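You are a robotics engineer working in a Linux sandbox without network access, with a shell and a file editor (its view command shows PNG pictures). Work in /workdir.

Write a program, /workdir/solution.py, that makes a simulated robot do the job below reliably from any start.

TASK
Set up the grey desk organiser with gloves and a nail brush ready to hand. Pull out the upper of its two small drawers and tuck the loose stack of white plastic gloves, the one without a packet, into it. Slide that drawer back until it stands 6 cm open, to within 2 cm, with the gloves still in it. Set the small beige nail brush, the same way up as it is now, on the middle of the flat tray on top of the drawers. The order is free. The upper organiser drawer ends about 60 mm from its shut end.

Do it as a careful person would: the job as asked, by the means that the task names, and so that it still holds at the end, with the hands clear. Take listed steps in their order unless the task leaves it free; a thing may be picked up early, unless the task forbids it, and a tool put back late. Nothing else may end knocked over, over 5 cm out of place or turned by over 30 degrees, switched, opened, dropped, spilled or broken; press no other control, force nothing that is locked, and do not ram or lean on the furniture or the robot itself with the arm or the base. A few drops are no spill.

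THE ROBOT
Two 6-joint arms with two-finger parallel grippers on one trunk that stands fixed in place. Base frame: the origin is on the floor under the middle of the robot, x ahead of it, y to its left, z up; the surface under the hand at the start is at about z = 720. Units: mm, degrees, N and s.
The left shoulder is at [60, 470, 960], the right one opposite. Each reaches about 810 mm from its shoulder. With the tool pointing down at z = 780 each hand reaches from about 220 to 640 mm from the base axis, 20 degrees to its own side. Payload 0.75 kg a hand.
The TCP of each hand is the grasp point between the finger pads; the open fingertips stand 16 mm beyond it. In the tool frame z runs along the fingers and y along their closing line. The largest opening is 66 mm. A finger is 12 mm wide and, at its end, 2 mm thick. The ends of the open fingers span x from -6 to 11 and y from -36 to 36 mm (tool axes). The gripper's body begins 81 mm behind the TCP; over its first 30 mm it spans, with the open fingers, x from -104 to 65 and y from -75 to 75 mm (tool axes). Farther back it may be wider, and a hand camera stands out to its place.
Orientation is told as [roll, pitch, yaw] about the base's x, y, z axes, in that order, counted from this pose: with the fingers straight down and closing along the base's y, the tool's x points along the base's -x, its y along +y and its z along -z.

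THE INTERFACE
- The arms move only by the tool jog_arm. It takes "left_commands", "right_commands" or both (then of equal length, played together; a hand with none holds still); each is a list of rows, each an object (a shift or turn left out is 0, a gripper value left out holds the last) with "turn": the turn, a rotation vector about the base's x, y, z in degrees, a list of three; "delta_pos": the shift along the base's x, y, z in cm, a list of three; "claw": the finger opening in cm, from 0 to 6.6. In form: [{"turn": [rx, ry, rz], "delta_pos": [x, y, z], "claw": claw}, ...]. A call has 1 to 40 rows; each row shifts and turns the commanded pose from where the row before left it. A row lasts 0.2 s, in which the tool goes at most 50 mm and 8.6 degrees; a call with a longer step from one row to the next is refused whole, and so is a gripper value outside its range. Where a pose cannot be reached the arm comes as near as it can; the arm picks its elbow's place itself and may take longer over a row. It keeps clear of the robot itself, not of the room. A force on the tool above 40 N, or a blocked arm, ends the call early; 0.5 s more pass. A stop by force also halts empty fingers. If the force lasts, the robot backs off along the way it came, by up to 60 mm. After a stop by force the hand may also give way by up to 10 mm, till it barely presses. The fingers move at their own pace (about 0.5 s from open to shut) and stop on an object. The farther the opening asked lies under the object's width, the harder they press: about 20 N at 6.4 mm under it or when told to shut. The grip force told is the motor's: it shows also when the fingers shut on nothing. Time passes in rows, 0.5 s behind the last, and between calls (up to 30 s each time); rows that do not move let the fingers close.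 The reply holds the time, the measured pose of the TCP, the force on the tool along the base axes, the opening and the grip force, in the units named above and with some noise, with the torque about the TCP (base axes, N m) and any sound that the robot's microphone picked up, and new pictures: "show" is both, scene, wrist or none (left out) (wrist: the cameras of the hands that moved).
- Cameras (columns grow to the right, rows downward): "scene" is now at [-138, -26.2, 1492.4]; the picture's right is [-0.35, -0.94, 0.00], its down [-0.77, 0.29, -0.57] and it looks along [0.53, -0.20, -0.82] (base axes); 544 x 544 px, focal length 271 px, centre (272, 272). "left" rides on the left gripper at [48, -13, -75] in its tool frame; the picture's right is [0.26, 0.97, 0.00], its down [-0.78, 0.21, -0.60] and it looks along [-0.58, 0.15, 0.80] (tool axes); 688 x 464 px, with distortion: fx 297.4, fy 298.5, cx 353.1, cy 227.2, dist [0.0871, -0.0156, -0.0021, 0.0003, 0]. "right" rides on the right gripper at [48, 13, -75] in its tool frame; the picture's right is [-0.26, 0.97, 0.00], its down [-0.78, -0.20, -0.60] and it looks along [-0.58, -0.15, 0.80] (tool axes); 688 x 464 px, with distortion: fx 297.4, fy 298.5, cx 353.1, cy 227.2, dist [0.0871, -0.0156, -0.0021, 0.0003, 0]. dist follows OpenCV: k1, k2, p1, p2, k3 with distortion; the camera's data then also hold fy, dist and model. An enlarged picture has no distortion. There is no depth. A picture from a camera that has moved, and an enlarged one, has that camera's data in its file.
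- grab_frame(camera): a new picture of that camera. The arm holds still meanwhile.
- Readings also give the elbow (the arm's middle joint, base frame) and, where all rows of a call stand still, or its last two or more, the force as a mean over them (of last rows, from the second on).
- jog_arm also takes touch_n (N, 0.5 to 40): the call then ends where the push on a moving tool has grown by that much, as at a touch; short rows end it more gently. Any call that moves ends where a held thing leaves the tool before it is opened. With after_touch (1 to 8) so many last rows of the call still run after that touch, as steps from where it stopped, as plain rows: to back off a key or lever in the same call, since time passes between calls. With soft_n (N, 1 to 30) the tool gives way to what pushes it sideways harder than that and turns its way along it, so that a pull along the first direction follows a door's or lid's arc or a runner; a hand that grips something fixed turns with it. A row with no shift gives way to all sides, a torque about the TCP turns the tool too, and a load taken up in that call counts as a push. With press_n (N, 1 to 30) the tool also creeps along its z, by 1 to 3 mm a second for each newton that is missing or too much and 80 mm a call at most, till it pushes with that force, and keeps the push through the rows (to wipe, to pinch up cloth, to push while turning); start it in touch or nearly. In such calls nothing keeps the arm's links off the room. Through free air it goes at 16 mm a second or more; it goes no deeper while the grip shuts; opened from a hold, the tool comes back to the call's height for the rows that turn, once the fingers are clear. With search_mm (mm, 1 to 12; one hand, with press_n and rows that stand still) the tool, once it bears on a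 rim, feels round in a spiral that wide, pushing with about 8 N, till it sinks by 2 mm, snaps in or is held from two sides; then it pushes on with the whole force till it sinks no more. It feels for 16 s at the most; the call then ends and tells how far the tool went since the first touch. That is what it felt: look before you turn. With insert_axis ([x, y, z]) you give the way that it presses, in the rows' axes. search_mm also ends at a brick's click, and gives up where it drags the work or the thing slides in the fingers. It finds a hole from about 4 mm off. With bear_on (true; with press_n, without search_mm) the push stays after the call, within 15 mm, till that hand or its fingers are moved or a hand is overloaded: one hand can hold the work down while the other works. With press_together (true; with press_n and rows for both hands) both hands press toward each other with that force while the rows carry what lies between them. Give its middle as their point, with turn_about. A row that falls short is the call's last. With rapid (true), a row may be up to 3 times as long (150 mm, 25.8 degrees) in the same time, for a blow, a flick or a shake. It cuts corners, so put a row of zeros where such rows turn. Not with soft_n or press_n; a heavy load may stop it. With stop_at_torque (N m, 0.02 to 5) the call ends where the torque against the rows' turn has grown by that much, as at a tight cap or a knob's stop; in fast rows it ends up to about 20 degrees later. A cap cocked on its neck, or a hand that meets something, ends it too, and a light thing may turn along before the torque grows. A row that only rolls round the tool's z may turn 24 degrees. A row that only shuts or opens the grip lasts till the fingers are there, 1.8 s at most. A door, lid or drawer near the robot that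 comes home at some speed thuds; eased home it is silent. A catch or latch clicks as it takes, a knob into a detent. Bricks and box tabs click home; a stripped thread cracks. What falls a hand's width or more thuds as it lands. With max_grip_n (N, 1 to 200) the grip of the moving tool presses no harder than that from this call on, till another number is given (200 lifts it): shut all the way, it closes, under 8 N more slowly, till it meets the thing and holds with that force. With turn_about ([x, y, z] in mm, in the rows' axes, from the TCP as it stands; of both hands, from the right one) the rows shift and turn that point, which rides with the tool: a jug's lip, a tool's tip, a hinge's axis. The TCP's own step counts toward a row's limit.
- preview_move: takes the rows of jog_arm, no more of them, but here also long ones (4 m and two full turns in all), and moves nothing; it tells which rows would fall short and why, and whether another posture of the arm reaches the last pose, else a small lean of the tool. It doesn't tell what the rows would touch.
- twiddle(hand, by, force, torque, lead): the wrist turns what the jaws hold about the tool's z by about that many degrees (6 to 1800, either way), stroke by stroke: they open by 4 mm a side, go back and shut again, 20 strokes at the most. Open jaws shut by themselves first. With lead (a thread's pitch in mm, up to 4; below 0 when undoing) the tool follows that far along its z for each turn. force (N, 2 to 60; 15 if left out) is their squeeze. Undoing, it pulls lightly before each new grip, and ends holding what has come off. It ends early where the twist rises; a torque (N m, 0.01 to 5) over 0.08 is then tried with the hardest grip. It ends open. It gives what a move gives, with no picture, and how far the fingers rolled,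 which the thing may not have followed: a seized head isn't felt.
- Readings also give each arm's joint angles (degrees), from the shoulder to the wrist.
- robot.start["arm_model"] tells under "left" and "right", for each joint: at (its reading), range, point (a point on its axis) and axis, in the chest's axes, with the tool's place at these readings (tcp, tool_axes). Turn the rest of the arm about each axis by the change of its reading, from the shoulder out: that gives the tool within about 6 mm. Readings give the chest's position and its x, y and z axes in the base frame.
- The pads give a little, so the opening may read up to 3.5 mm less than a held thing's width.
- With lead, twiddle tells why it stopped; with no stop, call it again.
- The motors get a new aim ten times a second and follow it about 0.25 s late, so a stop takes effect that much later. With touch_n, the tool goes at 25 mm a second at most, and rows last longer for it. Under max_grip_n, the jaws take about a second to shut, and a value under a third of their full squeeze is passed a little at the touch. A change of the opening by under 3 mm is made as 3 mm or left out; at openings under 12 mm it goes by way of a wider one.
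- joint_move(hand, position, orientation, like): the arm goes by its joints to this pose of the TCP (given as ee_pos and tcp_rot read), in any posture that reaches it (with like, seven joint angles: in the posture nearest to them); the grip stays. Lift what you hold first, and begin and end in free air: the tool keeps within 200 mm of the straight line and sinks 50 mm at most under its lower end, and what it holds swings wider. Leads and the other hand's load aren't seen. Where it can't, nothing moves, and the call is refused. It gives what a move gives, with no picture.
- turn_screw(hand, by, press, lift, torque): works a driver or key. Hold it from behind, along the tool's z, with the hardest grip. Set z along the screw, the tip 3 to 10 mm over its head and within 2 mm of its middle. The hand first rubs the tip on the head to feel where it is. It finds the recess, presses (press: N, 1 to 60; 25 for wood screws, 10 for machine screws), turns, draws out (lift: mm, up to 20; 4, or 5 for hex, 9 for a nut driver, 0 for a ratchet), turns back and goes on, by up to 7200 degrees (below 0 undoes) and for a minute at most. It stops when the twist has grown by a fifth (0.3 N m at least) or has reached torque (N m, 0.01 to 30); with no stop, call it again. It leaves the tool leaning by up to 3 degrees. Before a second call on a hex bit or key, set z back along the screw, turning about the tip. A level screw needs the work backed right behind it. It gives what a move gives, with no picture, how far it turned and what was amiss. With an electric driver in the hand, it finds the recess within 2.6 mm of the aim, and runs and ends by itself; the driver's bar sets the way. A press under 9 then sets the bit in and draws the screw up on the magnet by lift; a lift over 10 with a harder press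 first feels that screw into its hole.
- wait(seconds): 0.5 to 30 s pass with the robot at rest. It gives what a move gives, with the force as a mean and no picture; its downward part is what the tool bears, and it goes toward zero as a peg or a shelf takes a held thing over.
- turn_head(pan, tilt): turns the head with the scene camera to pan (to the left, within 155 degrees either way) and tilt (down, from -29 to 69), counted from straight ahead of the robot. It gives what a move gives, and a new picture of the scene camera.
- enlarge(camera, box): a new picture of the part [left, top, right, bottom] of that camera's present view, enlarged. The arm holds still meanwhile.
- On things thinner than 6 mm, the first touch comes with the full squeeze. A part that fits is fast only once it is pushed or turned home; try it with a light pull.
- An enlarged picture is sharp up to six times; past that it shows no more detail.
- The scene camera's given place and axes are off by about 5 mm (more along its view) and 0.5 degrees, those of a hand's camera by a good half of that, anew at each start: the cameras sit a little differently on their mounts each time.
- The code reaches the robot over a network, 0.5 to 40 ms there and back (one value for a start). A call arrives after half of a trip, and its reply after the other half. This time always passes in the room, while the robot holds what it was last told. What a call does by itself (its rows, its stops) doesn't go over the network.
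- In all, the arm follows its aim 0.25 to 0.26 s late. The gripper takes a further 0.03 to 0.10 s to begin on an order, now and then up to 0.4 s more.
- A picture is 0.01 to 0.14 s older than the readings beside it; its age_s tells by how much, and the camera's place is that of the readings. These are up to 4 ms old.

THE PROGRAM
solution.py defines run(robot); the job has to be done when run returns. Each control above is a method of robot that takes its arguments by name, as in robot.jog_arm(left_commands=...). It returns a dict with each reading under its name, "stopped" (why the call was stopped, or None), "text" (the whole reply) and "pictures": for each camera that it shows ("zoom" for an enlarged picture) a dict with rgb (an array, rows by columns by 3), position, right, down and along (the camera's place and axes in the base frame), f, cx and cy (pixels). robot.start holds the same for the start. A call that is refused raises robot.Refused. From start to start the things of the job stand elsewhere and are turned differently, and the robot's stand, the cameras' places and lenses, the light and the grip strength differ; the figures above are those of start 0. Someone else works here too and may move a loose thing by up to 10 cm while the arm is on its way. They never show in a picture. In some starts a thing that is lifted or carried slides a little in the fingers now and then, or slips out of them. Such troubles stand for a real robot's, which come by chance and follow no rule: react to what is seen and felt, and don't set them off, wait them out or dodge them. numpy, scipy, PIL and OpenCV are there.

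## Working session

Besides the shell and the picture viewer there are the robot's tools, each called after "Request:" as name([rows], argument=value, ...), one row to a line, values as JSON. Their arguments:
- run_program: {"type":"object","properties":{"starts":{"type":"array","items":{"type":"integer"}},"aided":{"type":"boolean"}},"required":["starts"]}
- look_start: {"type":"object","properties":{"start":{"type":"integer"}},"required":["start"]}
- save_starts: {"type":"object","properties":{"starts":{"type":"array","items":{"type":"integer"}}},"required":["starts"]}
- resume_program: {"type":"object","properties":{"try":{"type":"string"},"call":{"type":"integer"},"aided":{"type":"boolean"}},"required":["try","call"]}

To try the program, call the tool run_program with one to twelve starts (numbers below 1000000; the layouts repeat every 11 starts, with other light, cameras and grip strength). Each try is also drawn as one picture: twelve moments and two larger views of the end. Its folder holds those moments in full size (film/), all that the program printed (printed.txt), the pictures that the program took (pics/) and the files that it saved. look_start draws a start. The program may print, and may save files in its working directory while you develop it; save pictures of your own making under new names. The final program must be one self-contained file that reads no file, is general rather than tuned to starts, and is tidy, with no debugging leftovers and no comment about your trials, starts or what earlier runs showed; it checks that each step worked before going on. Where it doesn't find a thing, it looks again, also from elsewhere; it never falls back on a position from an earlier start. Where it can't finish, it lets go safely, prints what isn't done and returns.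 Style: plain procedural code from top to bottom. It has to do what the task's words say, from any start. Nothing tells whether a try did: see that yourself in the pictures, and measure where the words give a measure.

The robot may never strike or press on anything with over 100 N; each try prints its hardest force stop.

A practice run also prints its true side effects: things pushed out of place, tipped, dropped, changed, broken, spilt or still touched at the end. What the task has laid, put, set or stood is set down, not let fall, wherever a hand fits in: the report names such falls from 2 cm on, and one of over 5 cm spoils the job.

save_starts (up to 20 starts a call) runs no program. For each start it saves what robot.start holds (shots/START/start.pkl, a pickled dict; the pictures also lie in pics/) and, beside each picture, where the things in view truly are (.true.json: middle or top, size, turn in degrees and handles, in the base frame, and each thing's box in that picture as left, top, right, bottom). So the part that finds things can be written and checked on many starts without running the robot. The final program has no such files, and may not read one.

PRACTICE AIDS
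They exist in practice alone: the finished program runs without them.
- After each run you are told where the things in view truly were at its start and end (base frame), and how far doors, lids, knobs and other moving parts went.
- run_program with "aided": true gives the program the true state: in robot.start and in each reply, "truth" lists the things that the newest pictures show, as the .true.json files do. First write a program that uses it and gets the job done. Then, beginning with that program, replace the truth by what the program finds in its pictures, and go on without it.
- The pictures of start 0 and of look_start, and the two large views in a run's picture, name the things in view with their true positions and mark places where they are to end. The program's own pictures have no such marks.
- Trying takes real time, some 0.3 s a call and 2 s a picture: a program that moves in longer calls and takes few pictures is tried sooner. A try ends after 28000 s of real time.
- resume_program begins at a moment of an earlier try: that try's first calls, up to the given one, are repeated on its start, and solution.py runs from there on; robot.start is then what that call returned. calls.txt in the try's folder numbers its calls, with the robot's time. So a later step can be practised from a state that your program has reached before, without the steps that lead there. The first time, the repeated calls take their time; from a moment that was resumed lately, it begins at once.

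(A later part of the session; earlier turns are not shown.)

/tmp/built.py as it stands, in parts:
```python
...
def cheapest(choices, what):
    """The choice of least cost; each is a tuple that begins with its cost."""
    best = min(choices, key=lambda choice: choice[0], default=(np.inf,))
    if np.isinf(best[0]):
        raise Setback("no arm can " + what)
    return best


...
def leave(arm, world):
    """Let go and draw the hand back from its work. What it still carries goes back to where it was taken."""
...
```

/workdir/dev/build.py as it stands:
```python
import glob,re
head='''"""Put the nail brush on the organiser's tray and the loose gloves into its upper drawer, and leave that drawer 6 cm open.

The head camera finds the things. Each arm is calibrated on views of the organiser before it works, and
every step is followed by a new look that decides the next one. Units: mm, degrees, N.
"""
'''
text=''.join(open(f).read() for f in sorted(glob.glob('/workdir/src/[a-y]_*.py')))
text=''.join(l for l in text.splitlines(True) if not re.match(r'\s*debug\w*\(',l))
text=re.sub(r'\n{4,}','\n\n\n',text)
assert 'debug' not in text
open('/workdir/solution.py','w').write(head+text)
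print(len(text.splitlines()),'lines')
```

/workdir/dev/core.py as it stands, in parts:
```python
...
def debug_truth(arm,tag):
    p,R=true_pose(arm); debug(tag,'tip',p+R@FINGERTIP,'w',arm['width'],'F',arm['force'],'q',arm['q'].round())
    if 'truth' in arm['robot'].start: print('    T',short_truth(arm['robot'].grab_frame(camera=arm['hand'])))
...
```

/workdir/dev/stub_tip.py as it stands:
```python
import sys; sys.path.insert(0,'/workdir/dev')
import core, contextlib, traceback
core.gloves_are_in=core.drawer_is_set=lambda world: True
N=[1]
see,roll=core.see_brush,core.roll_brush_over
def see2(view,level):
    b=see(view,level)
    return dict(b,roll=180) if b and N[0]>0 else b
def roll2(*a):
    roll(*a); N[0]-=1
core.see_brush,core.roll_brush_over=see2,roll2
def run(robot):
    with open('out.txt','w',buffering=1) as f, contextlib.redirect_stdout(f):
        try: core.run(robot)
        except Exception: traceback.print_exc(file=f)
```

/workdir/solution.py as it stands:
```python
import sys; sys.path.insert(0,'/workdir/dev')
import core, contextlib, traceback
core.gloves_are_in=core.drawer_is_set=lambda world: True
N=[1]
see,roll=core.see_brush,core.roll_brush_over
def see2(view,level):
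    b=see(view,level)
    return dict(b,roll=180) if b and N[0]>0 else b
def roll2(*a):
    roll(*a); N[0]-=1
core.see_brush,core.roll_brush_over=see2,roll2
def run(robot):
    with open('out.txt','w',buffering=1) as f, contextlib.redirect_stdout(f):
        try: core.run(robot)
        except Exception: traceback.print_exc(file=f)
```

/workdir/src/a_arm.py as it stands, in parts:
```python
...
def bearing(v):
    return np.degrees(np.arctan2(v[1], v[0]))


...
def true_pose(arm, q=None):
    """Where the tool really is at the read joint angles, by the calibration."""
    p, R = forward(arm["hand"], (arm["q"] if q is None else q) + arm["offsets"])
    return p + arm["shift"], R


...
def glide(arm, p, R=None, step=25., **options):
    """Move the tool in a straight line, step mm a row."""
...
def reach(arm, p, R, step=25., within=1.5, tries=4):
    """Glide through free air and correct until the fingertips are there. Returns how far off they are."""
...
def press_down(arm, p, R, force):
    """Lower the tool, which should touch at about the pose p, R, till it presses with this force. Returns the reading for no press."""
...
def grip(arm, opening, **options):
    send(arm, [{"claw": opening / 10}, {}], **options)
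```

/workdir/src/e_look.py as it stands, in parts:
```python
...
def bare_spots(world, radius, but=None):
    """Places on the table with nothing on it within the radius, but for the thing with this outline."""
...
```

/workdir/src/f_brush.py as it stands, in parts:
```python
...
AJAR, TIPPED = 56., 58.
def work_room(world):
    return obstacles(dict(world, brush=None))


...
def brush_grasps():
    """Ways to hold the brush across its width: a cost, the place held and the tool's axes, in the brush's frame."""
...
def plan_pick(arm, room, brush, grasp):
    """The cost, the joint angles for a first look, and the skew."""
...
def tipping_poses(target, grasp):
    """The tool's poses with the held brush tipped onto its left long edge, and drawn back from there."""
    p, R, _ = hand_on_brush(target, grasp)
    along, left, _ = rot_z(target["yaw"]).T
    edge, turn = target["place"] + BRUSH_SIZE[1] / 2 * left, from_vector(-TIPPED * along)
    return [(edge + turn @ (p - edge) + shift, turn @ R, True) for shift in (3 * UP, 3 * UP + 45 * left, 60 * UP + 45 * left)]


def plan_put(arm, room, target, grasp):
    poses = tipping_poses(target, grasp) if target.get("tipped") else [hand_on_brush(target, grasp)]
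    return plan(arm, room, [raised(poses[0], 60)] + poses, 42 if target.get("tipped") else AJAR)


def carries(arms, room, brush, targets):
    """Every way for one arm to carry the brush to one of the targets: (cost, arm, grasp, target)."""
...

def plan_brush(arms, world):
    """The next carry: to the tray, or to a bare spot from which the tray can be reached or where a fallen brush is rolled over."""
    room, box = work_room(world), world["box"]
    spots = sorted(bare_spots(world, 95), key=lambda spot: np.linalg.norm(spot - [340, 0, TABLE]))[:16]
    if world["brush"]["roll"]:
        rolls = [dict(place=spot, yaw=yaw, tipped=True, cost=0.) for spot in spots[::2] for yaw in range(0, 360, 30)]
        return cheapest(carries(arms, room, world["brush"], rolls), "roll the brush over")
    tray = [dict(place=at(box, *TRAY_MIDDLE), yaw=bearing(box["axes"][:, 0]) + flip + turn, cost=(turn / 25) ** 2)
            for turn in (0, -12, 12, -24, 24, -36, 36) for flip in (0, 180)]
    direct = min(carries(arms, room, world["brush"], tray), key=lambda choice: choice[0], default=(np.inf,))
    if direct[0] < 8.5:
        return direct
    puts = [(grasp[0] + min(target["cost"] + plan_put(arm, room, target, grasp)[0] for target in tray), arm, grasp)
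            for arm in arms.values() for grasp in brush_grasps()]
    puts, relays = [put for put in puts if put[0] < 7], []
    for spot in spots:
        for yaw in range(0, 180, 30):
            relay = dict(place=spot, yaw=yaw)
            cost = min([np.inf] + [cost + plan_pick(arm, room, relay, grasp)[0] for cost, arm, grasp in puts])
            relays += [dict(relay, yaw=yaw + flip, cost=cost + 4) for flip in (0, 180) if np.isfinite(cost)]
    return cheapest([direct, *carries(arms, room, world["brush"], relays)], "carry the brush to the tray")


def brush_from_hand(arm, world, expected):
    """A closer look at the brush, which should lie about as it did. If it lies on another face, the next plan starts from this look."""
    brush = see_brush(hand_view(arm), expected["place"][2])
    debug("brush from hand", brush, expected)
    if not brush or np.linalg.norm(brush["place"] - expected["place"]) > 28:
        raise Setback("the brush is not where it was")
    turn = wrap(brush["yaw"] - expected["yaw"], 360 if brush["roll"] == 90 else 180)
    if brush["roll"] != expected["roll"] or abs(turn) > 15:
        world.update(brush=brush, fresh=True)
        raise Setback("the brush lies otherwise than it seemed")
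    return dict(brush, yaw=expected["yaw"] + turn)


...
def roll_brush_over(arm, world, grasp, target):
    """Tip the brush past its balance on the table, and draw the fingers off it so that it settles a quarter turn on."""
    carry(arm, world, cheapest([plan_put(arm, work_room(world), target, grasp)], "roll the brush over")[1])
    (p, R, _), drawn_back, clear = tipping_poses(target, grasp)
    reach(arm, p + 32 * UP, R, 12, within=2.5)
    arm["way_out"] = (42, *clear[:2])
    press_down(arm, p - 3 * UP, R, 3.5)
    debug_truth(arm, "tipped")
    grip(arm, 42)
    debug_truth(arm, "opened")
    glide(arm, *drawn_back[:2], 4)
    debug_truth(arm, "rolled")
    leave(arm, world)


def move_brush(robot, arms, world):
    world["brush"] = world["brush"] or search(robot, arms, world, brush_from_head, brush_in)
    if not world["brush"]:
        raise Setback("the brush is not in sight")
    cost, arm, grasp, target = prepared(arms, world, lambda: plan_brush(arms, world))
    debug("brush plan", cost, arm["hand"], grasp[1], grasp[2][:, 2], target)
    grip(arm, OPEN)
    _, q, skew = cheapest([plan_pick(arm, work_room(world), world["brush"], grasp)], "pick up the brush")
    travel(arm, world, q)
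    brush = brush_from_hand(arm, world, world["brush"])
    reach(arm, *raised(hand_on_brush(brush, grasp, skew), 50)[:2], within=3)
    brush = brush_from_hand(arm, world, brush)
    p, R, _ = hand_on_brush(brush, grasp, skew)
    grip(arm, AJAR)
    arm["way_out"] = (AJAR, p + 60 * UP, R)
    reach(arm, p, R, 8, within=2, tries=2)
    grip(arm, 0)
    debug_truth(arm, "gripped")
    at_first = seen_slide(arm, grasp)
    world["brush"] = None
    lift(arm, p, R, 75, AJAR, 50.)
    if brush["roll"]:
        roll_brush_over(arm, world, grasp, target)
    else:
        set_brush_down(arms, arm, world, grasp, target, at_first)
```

```bash
cd /workdir; python - <<'E'
p='src/f_brush.py'; s=open(p).read()
s=s.replace('''    return [(edge + turn @ (p - edge) + shift, turn @ R, True) for shift in (3 * UP, 3 * UP + 45 * left, 60 * UP + 45 * left)]
''','''    return [(edge + turn @ (p - edge) + back * left + up * UP, turn @ R, True) for back, up in ((0, 3), (30, 3), (50, 13), (60, 60))]
''')
a=s.index('def plan_brush'); b=s.index('def brush_from_hand')
s=s[:a]+'''def plan_brush(arms, world):
    """The next carry: to the goal, or else to a bare spot from which that can be reached. A fallen brush's goal is to be rolled over."""
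    room, box = work_room(world), world["box"]
    spots = sorted(bare_spots(world, 95), key=lambda spot: np.linalg.norm(spot - [340, 0, TABLE]))[:16]
    if world["brush"]["roll"]:
        goals = [dict(place=spot, yaw=yaw, tipped=True, cost=0.) for spot in spots[::2] for yaw in range(0, 360, 30)]
    else:
        goals = [dict(place=at(box, *TRAY_MIDDLE), yaw=bearing(box["axes"][:, 0]) + flip + turn, cost=(turn / 25) ** 2)
                 for turn in (0, -12, 12, -24, 24, -36, 36) for flip in (0, 180)]
    direct = min(carries(arms, room, world["brush"], goals), key=lambda choice: choice[0], default=(np.inf,))
    if direct[0] < 8.5:
        return direct
    puts = [(grasp[0] + min([np.inf] + [goal["cost"] + plan_put(arm, room, goal, grasp)[0] for goal in goals]), arm, grasp)
            for arm in arms.values() for grasp in brush_grasps()]
    puts, relays = [put for put in puts if put[0] < 7], []
    for spot in spots:
        for yaw in range(0, 180, 30):
            relay = dict(place=spot, yaw=yaw)
            cost = min([np.inf] + [cost + plan_pick(arm, room, relay, grasp)[0] for cost, arm, grasp in puts])
            relays += [dict(relay, yaw=yaw + flip, cost=cost + 4) for flip in (0, 180) if np.isfinite(cost)]
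    return cheapest([direct, *carries(arms, room, world["brush"], relays)], "carry the brush")


'''+s[b:]
a=s.index('    (p, R, _), drawn_back, clear'); b=s.index('def move_brush')
s=s[:a]+'''    (p, R, _), *drawn_back, clear = tipping_poses(target, grasp)
    reach(arm, p + 32 * UP, R, 12, within=2.5)
    arm["way_out"] = (42, *clear[:2])
    press_down(arm, p - 3 * UP, R, 3.5)
    debug_truth(arm, "tipped")
    lower = (true_pose(arm)[0] - p)[2] + 1
    grip(arm, 42)
    for place, _, _ in drawn_back:
        glide(arm, place + lower * UP, R, 4)
        debug_truth(arm, "rolled")
    arm["way_out"] = (AJAR, *clear[:2])
    leave(arm, world)


'''+s[b:]
s=s.replace('''    if brush["roll"]:
        roll_brush_over''','''    if target.get("tipped"):
        roll_brush_over''')
open(p,'w').write(s)
E
sed -i 's/^N=\[1\]/N=[2]/' dev/stub_tip.py; cp dev/stub_tip.py solution.py; sed -n 1,200p src/f_brush.py | grep -n "tipped" 
```

```text
45:    """The tool's poses with the held brush tipped onto its left long edge, and drawn back from there."""
53:    poses = tipping_poses(target, grasp) if target.get("tipped") else [hand_on_brush(target, grasp)]
54:    return plan(arm, room, [raised(poses[0], 60)] + poses, 42 if target.get("tipped") else AJAR)
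73:        goals = [dict(place=spot, yaw=yaw, tipped=True, cost=0.) for spot in spots[::2] for yaw in range(0, 360, 30)]
105:    """The brush's place and axes in the tool frame, once it has slid (along x, along z, tipped, along y) from a grasp."""
151:    debug_truth(arm, "tipped")
182:    if target.get("tipped"):
```

Request:
run_program(starts=[132,139,134,142], aided=true)

```text
start 132: the program ran to its end; ended at 232 s after 175 calls; force stops 0; side effects: none; picture: runs/042_start132/film.png
truly, at the start (base frame, mm): upper organiser drawer middle [545.0, -163.0, 789.0], slid to 0.0 (shut 0.0, open 145.0); loose stack of plastic gloves middle [279.0, -293.0, 723.0], its own corners [[222.0, -226.0, 722.0], [219.0, -359.0, 723.0], [359.0, -349.0, 723.0], [339.0, -218.0, 722.0]], 100% lying open; nail brush middle [415.0, 83.0, 737.0], turned 172.0 degrees; top tray of the organiser top [550.0, -163.0, 826.0], turned -90.0 degrees; lower organiser drawer middle [545.0, -163.0, 739.0], slid to 0.0 (shut 0.0, open 145.0); desk organiser middle [550.0, -251.0, 776.0], turned -90.0 degrees; pen middle [538.0, -615.0, 725.0], turned -84.0 degrees; glue stick middle [650.0, -572.0, 768.0], turned -70.0 degrees; pen middle [568.0, -610.0, 725.0], turned -94.0 degrees; marker pen middle [603.0, -620.0, 729.0], turned -87.0 degrees
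truly, at the end (base frame, mm): upper organiser drawer middle [545.0, -163.0, 789.0], slid to 0.0 (shut 0.0, open 145.0); loose stack of plastic gloves middle [279.0, -293.0, 723.0], its own corners [[222.0, -226.0, 722.0], [219.0, -359.0, 723.0], [359.0, -349.0, 723.0], [339.0, -218.0, 722.0]], 100% lying open; nail brush middle [553.0, -162.0, 843.0], turned 179.0 degrees; top tray of the organiser top [550.0, -163.0, 826.0], turned -90.0 degrees
truly, parts that move: upper organiser drawer slides from 0 (shut) to 145 (open) mm: 0 at the start, 0 to 0 on the way, 0 at the end; lower organiser drawer slides from 0 (shut) to 145 (open) mm: 0 at the start, 0 to 0 on the way, 0 at the end

start 139: the program ran to its end; ended at 296 s after 207 calls; force stops 0; side effects: none; picture: runs/042_start139/film.png
truly, at the start (base frame, mm): upper organiser drawer middle [651.0, 138.0, 789.0], slid to 0.0 (shut 0.0, open 145.0); loose stack of plastic gloves middle [329.0, -143.0, 723.0], its own corners [[272.0, -76.0, 722.0], [270.0, -209.0, 723.0], [409.0, -199.0, 723.0], [389.0, -68.0, 722.0]], 100% lying open; nail brush middle [581.0, 253.0, 737.0], turned 22.0 degrees; top tray of the organiser top [656.0, 138.0, 826.0], turned -90.0 degrees; lower organiser drawer middle [651.0, 138.0, 739.0], slid to 0.0 (shut 0.0, open 145.0)
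truly, at the end (base frame, mm): upper organiser drawer middle [651.0, 138.0, 789.0], slid to 0.0 (shut 0.0, open 145.0); loose stack of plastic gloves middle [329.0, -143.0, 723.0], its own corners [[272.0, -76.0, 722.0], [270.0, -209.0, 723.0], [409.0, -199.0, 723.0], [389.0, -68.0, 722.0]], 100% lying open; nail brush middle [660.0, 137.0, 843.0], turned -12.0 degrees; top tray of the organiser top [656.0, 138.0, 826.0], turned -90.0 degrees
truly, parts that move: upper organiser drawer slides from 0 (shut) to 145 (open) mm: 0 at the start, 0 to 0 on the way, 0 at the end; lower organiser drawer slides from 0 (shut) to 145 (open) mm: 0 at the start, 0 to 0 on the way, 0 at the end

start 134: the program ran to its end; ended at 379 s after 298 calls; force stops 0; side effects: none; picture: runs/042_start134/film.png
truly, at the start (base frame, mm): upper organiser drawer middle [595.0, -122.0, 789.0], slid to 0.0 (shut 0.0, open 145.0); loose stack of plastic gloves middle [329.0, -293.0, 723.0], its own corners [[272.0, -226.0, 722.0], [270.0, -359.0, 723.0], [409.0, -349.0, 723.0], [389.0, -218.0, 722.0]], 100% lying open; nail brush middle [327.0, -42.0, 737.0], turned 59.0 degrees; top tray of the organiser top [600.0, -122.0, 826.0], turned -90.0 degrees
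truly, at the end (base frame, mm): upper organiser drawer middle [595.0, -122.0, 789.0], slid to 0.0 (shut 0.0, open 145.0); loose stack of plastic gloves middle [329.0, -293.0, 723.0], its own corners [[272.0, -226.0, 722.0], [270.0, -359.0, 723.0], [409.0, -349.0, 723.0], [389.0, -218.0, 722.0]], 100% lying open; nail brush middle [607.0, -119.0, 843.0], turned -157.0 degrees; top tray of the organiser top [600.0, -122.0, 826.0], turned -90.0 degrees
truly, parts that move: upper organiser drawer slides from 0 (shut) to 145 (open) mm: 0 at the start, 0 to 0 on the way, 0 at the end; lower organiser drawer slides from 0 (shut) to 145 (open) mm: 0 at the start, 0 to 0 on the way, 0 at the end

start 142: the program ran to its end; ended at 218 s after 162 calls; force stops 0; side effects: none; picture: runs/042_start142/film.png
truly, at the start (base frame, mm): upper organiser drawer middle [545.0, -17.0, 789.0], slid to 0.0 (shut 0.0, open 145.0); loose stack of plastic gloves middle [279.0, -343.0, 723.0], its own corners [[222.0, -276.0, 722.0], [219.0, -409.0, 723.0], [359.0, -399.0, 723.0], [339.0, -268.0, 722.0]], 100% lying open; nail brush middle [240.0, 20.0, 737.0], turned 154.0 degrees; top tray of the organiser top [550.0, -17.0, 826.0], turned -90.0 degrees; lower organiser drawer middle [545.0, -17.0, 739.0], slid to 0.0 (shut 0.0, open 145.0); packet of large gloves middle [461.0, 342.0, 723.0], its own corners [[348.0, 249.0, 721.0], [463.0, 255.0, 720.0], [463.0, 430.0, 720.0], [349.0, 434.0, 726.0]], 75% lying open; desk organiser middle [550.0, -105.0, 776.0], turned -90.0 degrees
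truly, at the end (base frame, mm): upper organiser drawer middle [545.0, -17.0, 789.0], slid to 0.0 (shut 0.0, open 145.0); loose stack of plastic gloves middle [279.0, -343.0, 723.0], its own corners [[222.0, -276.0, 722.0], [219.0, -409.0, 723.0], [359.0, -399.0, 723.0], [339.0, -268.0, 722.0]], 100% lying open; nail brush middle [553.0, -20.0, 843.0], turned 144.0 degrees; top tray of the organiser top [550.0, -17.0, 826.0], turned -90.0 degrees
truly, parts that move: upper organiser drawer slides from 0 (shut) to 145 (open) mm: 0 at the start, 0 to 0 on the way, 0 at the end; lower organiser drawer slides from 0 (shut) to 145 (open) mm: 0 at the start, 0 to 0 on the way, 0 at the end
```

```bash
cd /workdir && ls && wc -l src/*.py && python dev/build.py && wc -l solution.py && ls runs | tail -8
```

```text
dev
pics
runs
shots
solution.py
src
start0
  279 src/a_arm.py
  328 src/b_see.py
  268 src/c_find.py
  216 src/d_plan.py
  247 src/e_look.py
  185 src/f_brush.py
  111 src/g_drawer.py
  210 src/h_gloves.py
   69 src/i_run.py
 1913 total
1879 lines
1884 solution.py
041_start133
041_start135
041_start139
041_start141
042_start132
042_start134
042_start139
042_start142
```

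```bash
cd /workdir && cat src/i_run.py && cat src/h_gloves.py
```

```text
# ---------------------------------------------------------------- the job

def survey(robot, arms, world):
    """Take the hands out of the way and see how things stand."""
    for arm in arms.values():
        leave(arm, world)
        park(arm, world)
    find_organiser(robot, world)
    world["brush"] = brush_from_head(robot, world, world["scene"])
    world["gloves"] = gloves_from_head(robot, world, world["scene"])
    if world["lifted"]:
        filled, world["stray"] = gloves_at_drawer(world)
        world["tucked"] = filled and not (world["gloves"] and world["gloves"]["area"] > 9000)
    else:
        world["empty"].append({key: world[key] for key in ("close", "box", "opening")})
    world["fresh"] = True
    debug_world(robot, world)


def brush_is_set(world):
    brush = world["brush"]
    return bool(brush) and brush["roll"] == 0 and np.linalg.norm(in_box(world["box"], brush["place"]) - TRAY_MIDDLE) < 10


def gloves_are_in(world):
    return world["tucked"] and (world["stray"] is None or world["pokes"] >= 5)


def drawer_is_set(world):
    return abs(world["opening"] - GOAL_OPENING) < 8


def set_drawer(robot, arms, world):
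    move_drawer(arms, world, GOAL_OPENING)


def work(robot, arms, world, is_done, step, tries):
    """Look, and take the next step, till this part of the job is seen to be done."""
    for left in range(tries, -1, -1):
        try:
            if not world["fresh"]:
                survey(robot, arms, world)
            if is_done(world) or not left:
                return
            world["fresh"] = False
            step(robot, arms, world)
        except (Setback, robot.Refused) as setback:
            print("Setback:", setback)
            for arm in arms.values():
                if arm["goal"] is not None and arm["goal"] is not PARK:
                    arm["failed"].append(arm["goal"])


def run(robot):
    arms = {hand: new_arm(robot, hand) for hand in HANDS}
    world = dict(fresh=False, scene=dict(pan=0), box=None, opening=0., missed_lips=0, brush=None,
                 gloves=None, thin_pinches=0, empty=[], lifted=False, tucked=False, stray=None, pokes=0)
    parts = ((brush_is_set, move_brush, 7, "the brush is not on the middle of the tray"),
             (gloves_are_in, move_gloves, 14, "the gloves are not in the upper drawer"),
             (drawer_is_set, set_drawer, 5, "the upper drawer does not stand 6 cm open"))
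    for _ in range(2):
        for is_done, step, tries, _ in parts:
            work(robot, arms, world, is_done, step, tries)
    undone = [fault for is_done, _, _, fault in parts if not (world["fresh"] and is_done(world))]
    if world["tucked"] and world["stray"] is not None:
        undone.append("a part of the gloves hangs out of the drawer")
    print("Not done: " + "; ".join(undone) + "." if undone else "Done.")


# ---------------------------------------------------------------- moving the gloves
# The stack lies folded in half. Pinched from above along its length, both halves rise into a ridge along the tool's x.

TOWARD_FOLD, BOTH_HALVES = 14., 5.


def pinch_pose(point, R):
    return point - R @ FINGERTIP, R, True


def pinch_point(gloves):
    return gloves["place"] if gloves["fold"] is None else gloves["place"] + TOWARD_FOLD * rot_z(gloves["fold"])[:, 0]


def hang(gloves):
    """How far the pinched gloves may hang down."""
    return np.clip(np.linalg.norm(gloves["outline"] - pinch_point(gloves)[:2], axis=1).max() - 5, 95, 150)


def plan_pinch(arm, room, point, R, then):
    pinch = pinch_pose(point - 4 * UP, R)
    return plan(arm, room, [looking_at(arm, point, R, 240), raised(pinch, 44), pinch] + then, OPEN)


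def tuck_poses(world, R, depth):
    return [tip_at(world["box"], -world["opening"] / 2, 0, w, R) for w in (DRAWER_RIM + depth - 3, DRAWER_FLOOR + 15)]


def plan_tuck(arm, world, lean, roll, depth, start=None):
    """The best axes, in the organiser's frame, for lowering the ridge into the drawer lengthwise."""
    room, choices = obstacles(dict(world, opening=0.)), []
    for flip in (0, 180):
        for turn in (0, -10, 10, -20, 20):
            for tip in (0, -10, 10, -20, 20):
                R = rot_z(flip + turn) @ rot_x(tip) @ tool_axes(0, lean, roll)
                cost, q = plan(arm, room, tuck_poses(world, R, depth), 30)
                cost += 0 if start is None or q is None else twist(start, q)
                choices.append((cost + (turn / 15) ** 2 + (tip / 15) ** 2, q, R))
    return min(choices, key=lambda choice: choice[0])


def holds(arms, world):
    """The ways in which an arm can hold the gloves for the drawer: (cost, arm, lean, roll)."""
    found = [(plan_tuck(arm, world, lean, roll, hang(world["gloves"]))[0] + (lean / 22) ** 2 + unfamiliar(arm), arm, lean, roll)
             for arm in arms.values() for lean in (0, 12, 24, 36) for roll in ((0, 180) if lean else (0,))]
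    return [hold for hold in found if np.isfinite(hold[0])]


def ridge_bearings(gloves):
    """The bearings, with their cost, along which the ridge may be raised."""
    best = gloves["yaw"] + 90 * gloves["unfolded"] if gloves["fold"] is None else gloves["fold"] + 90
    return [((turn / 12) ** 2, best + side + turn) for side in (0, 180) for turn in (0, -12, 12, -24, 24)]


def pinches(world, gloves, ways):
    """Every way to pinch the gloves for the drawer: (cost, arm, joint angles, axes, lean, roll)."""
    room, point = obstacles(world), pinch_point(gloves)
    for cost, arm, lean, roll in ways:
        for extra, heading in ridge_bearings(gloves):
            R = tool_axes(heading, lean, roll)
            more, q = plan_pinch(arm, room, point, R, [raised(pinch_pose(point, R), 120)])
            yield cost + extra + more, arm, q, R, lean, roll


def best_pinch(arms, world):
    return min(pinches(world, world["gloves"], holds(arms, world)), key=lambda choice: choice[0], default=(np.inf,))


def gloves_from_hand(arm, world):
    """A closer look at the gloves, which should be about where they were."""
    gloves = gloves_in(hand_view(arm), world, 8)
    debug("gloves from hand", gloves and (gloves["place"], gloves["area"], gloves["fold"]), world["gloves"]["place"])
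    if not gloves or np.linalg.norm(gloves["place"] - world["gloves"]["place"]) > 35:
        raise Setback("the gloves are not where they were")
    return dict(gloves, fold=world["gloves"]["fold"])


def check_gloves(arm, gloves):
    """Make sure, from just above them, that the gloves still fill their outline."""
    view = hand_view(arm)
    drawn = np.zeros(view["grey"].shape, np.uint8)
    fill_in_front(drawn, view, np.c_[gloves["outline"], np.full(len(gloves["outline"]), TABLE + 3)])
    white = view["grey"][(drawn > 0) & ~view["hidden"] & ~plate_mask(view)] > gloves["threshold"]
    debug("gloves fill", white.size, white.mean(), gloves["filled"])
    if white.size and white.mean() < .8 * gloves["filled"]:
        raise Setback("the gloves have been moved")


def pinch_gloves(arm, gloves, point, R):
    """Pinch up a ridge at this point, or else, lightly, a corner."""
    p, corner = pinch_pose(point, R)[0], cv2.pointPolygonTest(gloves["outline"], point[:2].tolist(), True) < 22
    press, openings = (3.5, (36, 18, 0)) if corner else (9., (OPEN, 50, 34, 18, 0))
    reach(arm, p + 45 * UP, R, within=2.5)
    check_gloves(arm, gloves)
    grip(arm, openings[0])
    arm["way_out"] = (openings[0], p + 50 * UP, R)
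    free = press_down(arm, p, R, press)
    for opening in openings[1:]:      # the folds that rise under the fingertips push the hand up
        if arm["force"][2] - free > press + 4:
            nudge(arm, min((arm["force"][2] - free - press) / 4, 3))
        grip(arm, opening)
        debug("closing", arm["width"], arm["force"][2] - free, (true_pose(arm)[0] - p)[2])
    debug_truth(arm, "pinched")
    if arm["width"] < 2:
        raise Setback("the fingers missed the gloves")
    return p


def plan_drag(arms, world):
    """A pinch and a shift that bring the gloves to a bare spot from which they can be taken."""
    gloves, room, wide = world["gloves"], obstacles(world), dict(world, opening=WIDE_OPEN)
    front = gloves["outline"][gloves["outline"][:, 0].argmax()]
    middle = np.r_[min(gloves["place"][0], front[0] - 75), gloves["place"][1:]]
    ways, spots = sorted(holds(arms, wide), key=lambda way: way[0])[:5], []
    for spot in sorted(bare_spots(world, 80, gloves["outline"]), key=lambda spot: np.linalg.norm(spot - middle)):
        if len(spots) < 4 and any(pinch[0] < 5 for pinch in pinches(wide, dict(gloves, place=spot + 3 * UP), ways)):
            spots.append(spot)
    choices = []
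    for share in (0, .3, .5, .65):
        point = pinch_point(gloves) + share * np.r_[front - pinch_point(gloves)[:2], 0]
        for arm in arms.values():
            for lean in (0, 15, 30, 45):
                for heading in range(0, 360, 15):
                    for roll in (0, 180) if lean else (0,):
                        R = tool_axes(heading, lean, roll)
                        askew = 0 if gloves["fold"] is None else wrap(heading - gloves["fold"] - 90, 180)
                        if np.isfinite(plan_pinch(arm, room, point, R, [])[0]):
                            for spot in spots:
                                shift = (spot - middle) * [1, 1, 0]
                                cost, q = plan_pinch(arm, room, point, R, [pinch_pose(point + shift + h * UP, R) for h in (-4, 60)])
                                cost += (lean / 30) ** 2 + (share / .4) ** 2 + (askew / 40) ** 2 + np.linalg.norm(shift) / 100
                                choices.append((cost, arm, q, R, point, shift))
        if min([np.inf] + [choice[0] for choice in choices]) < 4:
            break
    return cheapest(choices, "get at the gloves")


def drag_gloves(arms, world):
    """Draw gloves that lie under the mounting plate, or too far off, along the table and spread them again."""
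    cost, arm, q, R, point, shift = prepared(arms, world, lambda: plan_drag(arms, world))
    debug("drag plan", cost, arm["hand"], point, R[:, 2], R[:, 1], shift)
    grip(arm, OPEN)
    travel(arm, world, q)
    p = pinch_gloves(arm, gloves_from_hand(arm, world), point, R)
    arm["way_out"] = (OPEN, p + shift + 60 * UP, R)
    glide(arm, p + 12 * UP, R, 5)
    glide(arm, p + shift + 12 * UP, R, 12)
    glide(arm, p + shift + UP, R, 4)
    debug_truth(arm, "dragged")
    leave(arm, world)


def tuck_gloves(arms, world):
    cost, arm, q, R, lean, roll = prepared(arms, world, lambda: cheapest([best_pinch(arms, world)], "pinch the gloves"))
    debug("tuck plan", cost, arm["hand"], lean, roll, R[:, 2], R[:, 1])
    depth = hang(world["gloves"])
    grip(arm, OPEN)
    travel(arm, world, q)
    gloves = gloves_from_hand(arm, world)
    p = pinch_gloves(arm, gloves, pinch_point(gloves), R)
    if arm["width"] < BOTH_HALVES and not gloves["unfolded"]:
        world["thin_pinches"] += 1
        raise Setback("the fingers caught only the gloves' upper half")
    world["lifted"] = True
    lift(arm, p + 12 * UP, R, 108, OPEN, depth)
    fold_side = 0 if gloves["fold"] is None else rot_z(gloves["fold"])[:, 0] @ R[:, 1]
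    cost, q, R = cheapest([plan_tuck(arm, world, lean, roll, depth, arm["q"])], "reach into the drawer")
    over, inside = tuck_poses(world, R, depth)
    aside = -8 * fold_side * R[1, 1] * world["box"]["axes"][:, 1]      # makes room for the fold, which stands out stiffly
    carry(arm, world, q)
    reach(arm, over[0] + aside, over[1], within=3)
    debug_truth(arm, "over")
    if arm["width"] < 1:
        raise Setback("the gloves slipped out")
    check_organiser(arms, arm, world)
    arm["way_out"] = (24, over[0] + 2 * aside, over[1])
    glide(arm, inside[0] + aside, inside[1], 8)
    glide(arm, inside[0] + 2 * aside, inside[1], 4)
    debug_truth(arm, "inside")
    leave(arm, world)


def poke_poses(box, opening, stray, R):
    """Down into the drawer beside the part that hangs out, and away from it."""
    low, high = np.array([24 - opening, -25]), np.array([-24, 25])
    start = np.clip(stray, low, high)
    end = np.clip(start + 50 * unit(start - stray + 1e-6), low, high)
    return [tip_at(box, *spot, w, R) for spot, w in ((start, 170), (start, 74), (end, 74), (end, 90), (end, 170))]


def move_gloves(robot, arms, world):
    """The next step with the gloves: within reach, then the drawer wide open, then in, then their loose ends in."""
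    if not world["tucked"]:
        gloves = world["gloves"] = world["gloves"] or search(robot, arms, world, gloves_from_head, gloves_in)
        if not gloves:
            raise Setback("the gloves are not in sight")
        if gloves["fold"] is not None:
            gloves["fold"] += 180 * world["thin_pinches"]
        half_hidden = gloves["area"] < 13000 and gloves["outline"][:, 0].min() < PLATE_EDGE + 70
        if half_hidden or best_pinch(arms, dict(world, opening=max(world["opening"], WIDE_OPEN)))[0] > 12:
            return drag_gloves(arms, world)
    if world["opening"] < WIDE_OPEN - 9:
        move_drawer(arms, world, WIDE_OPEN)
    elif not world["tucked"]:
        tuck_gloves(arms, world)
    else:
        world["pokes"] += 1
        stroke(arms, world, lambda R: poke_poses(world["box"], world["opening"], world["stray"], R))
```

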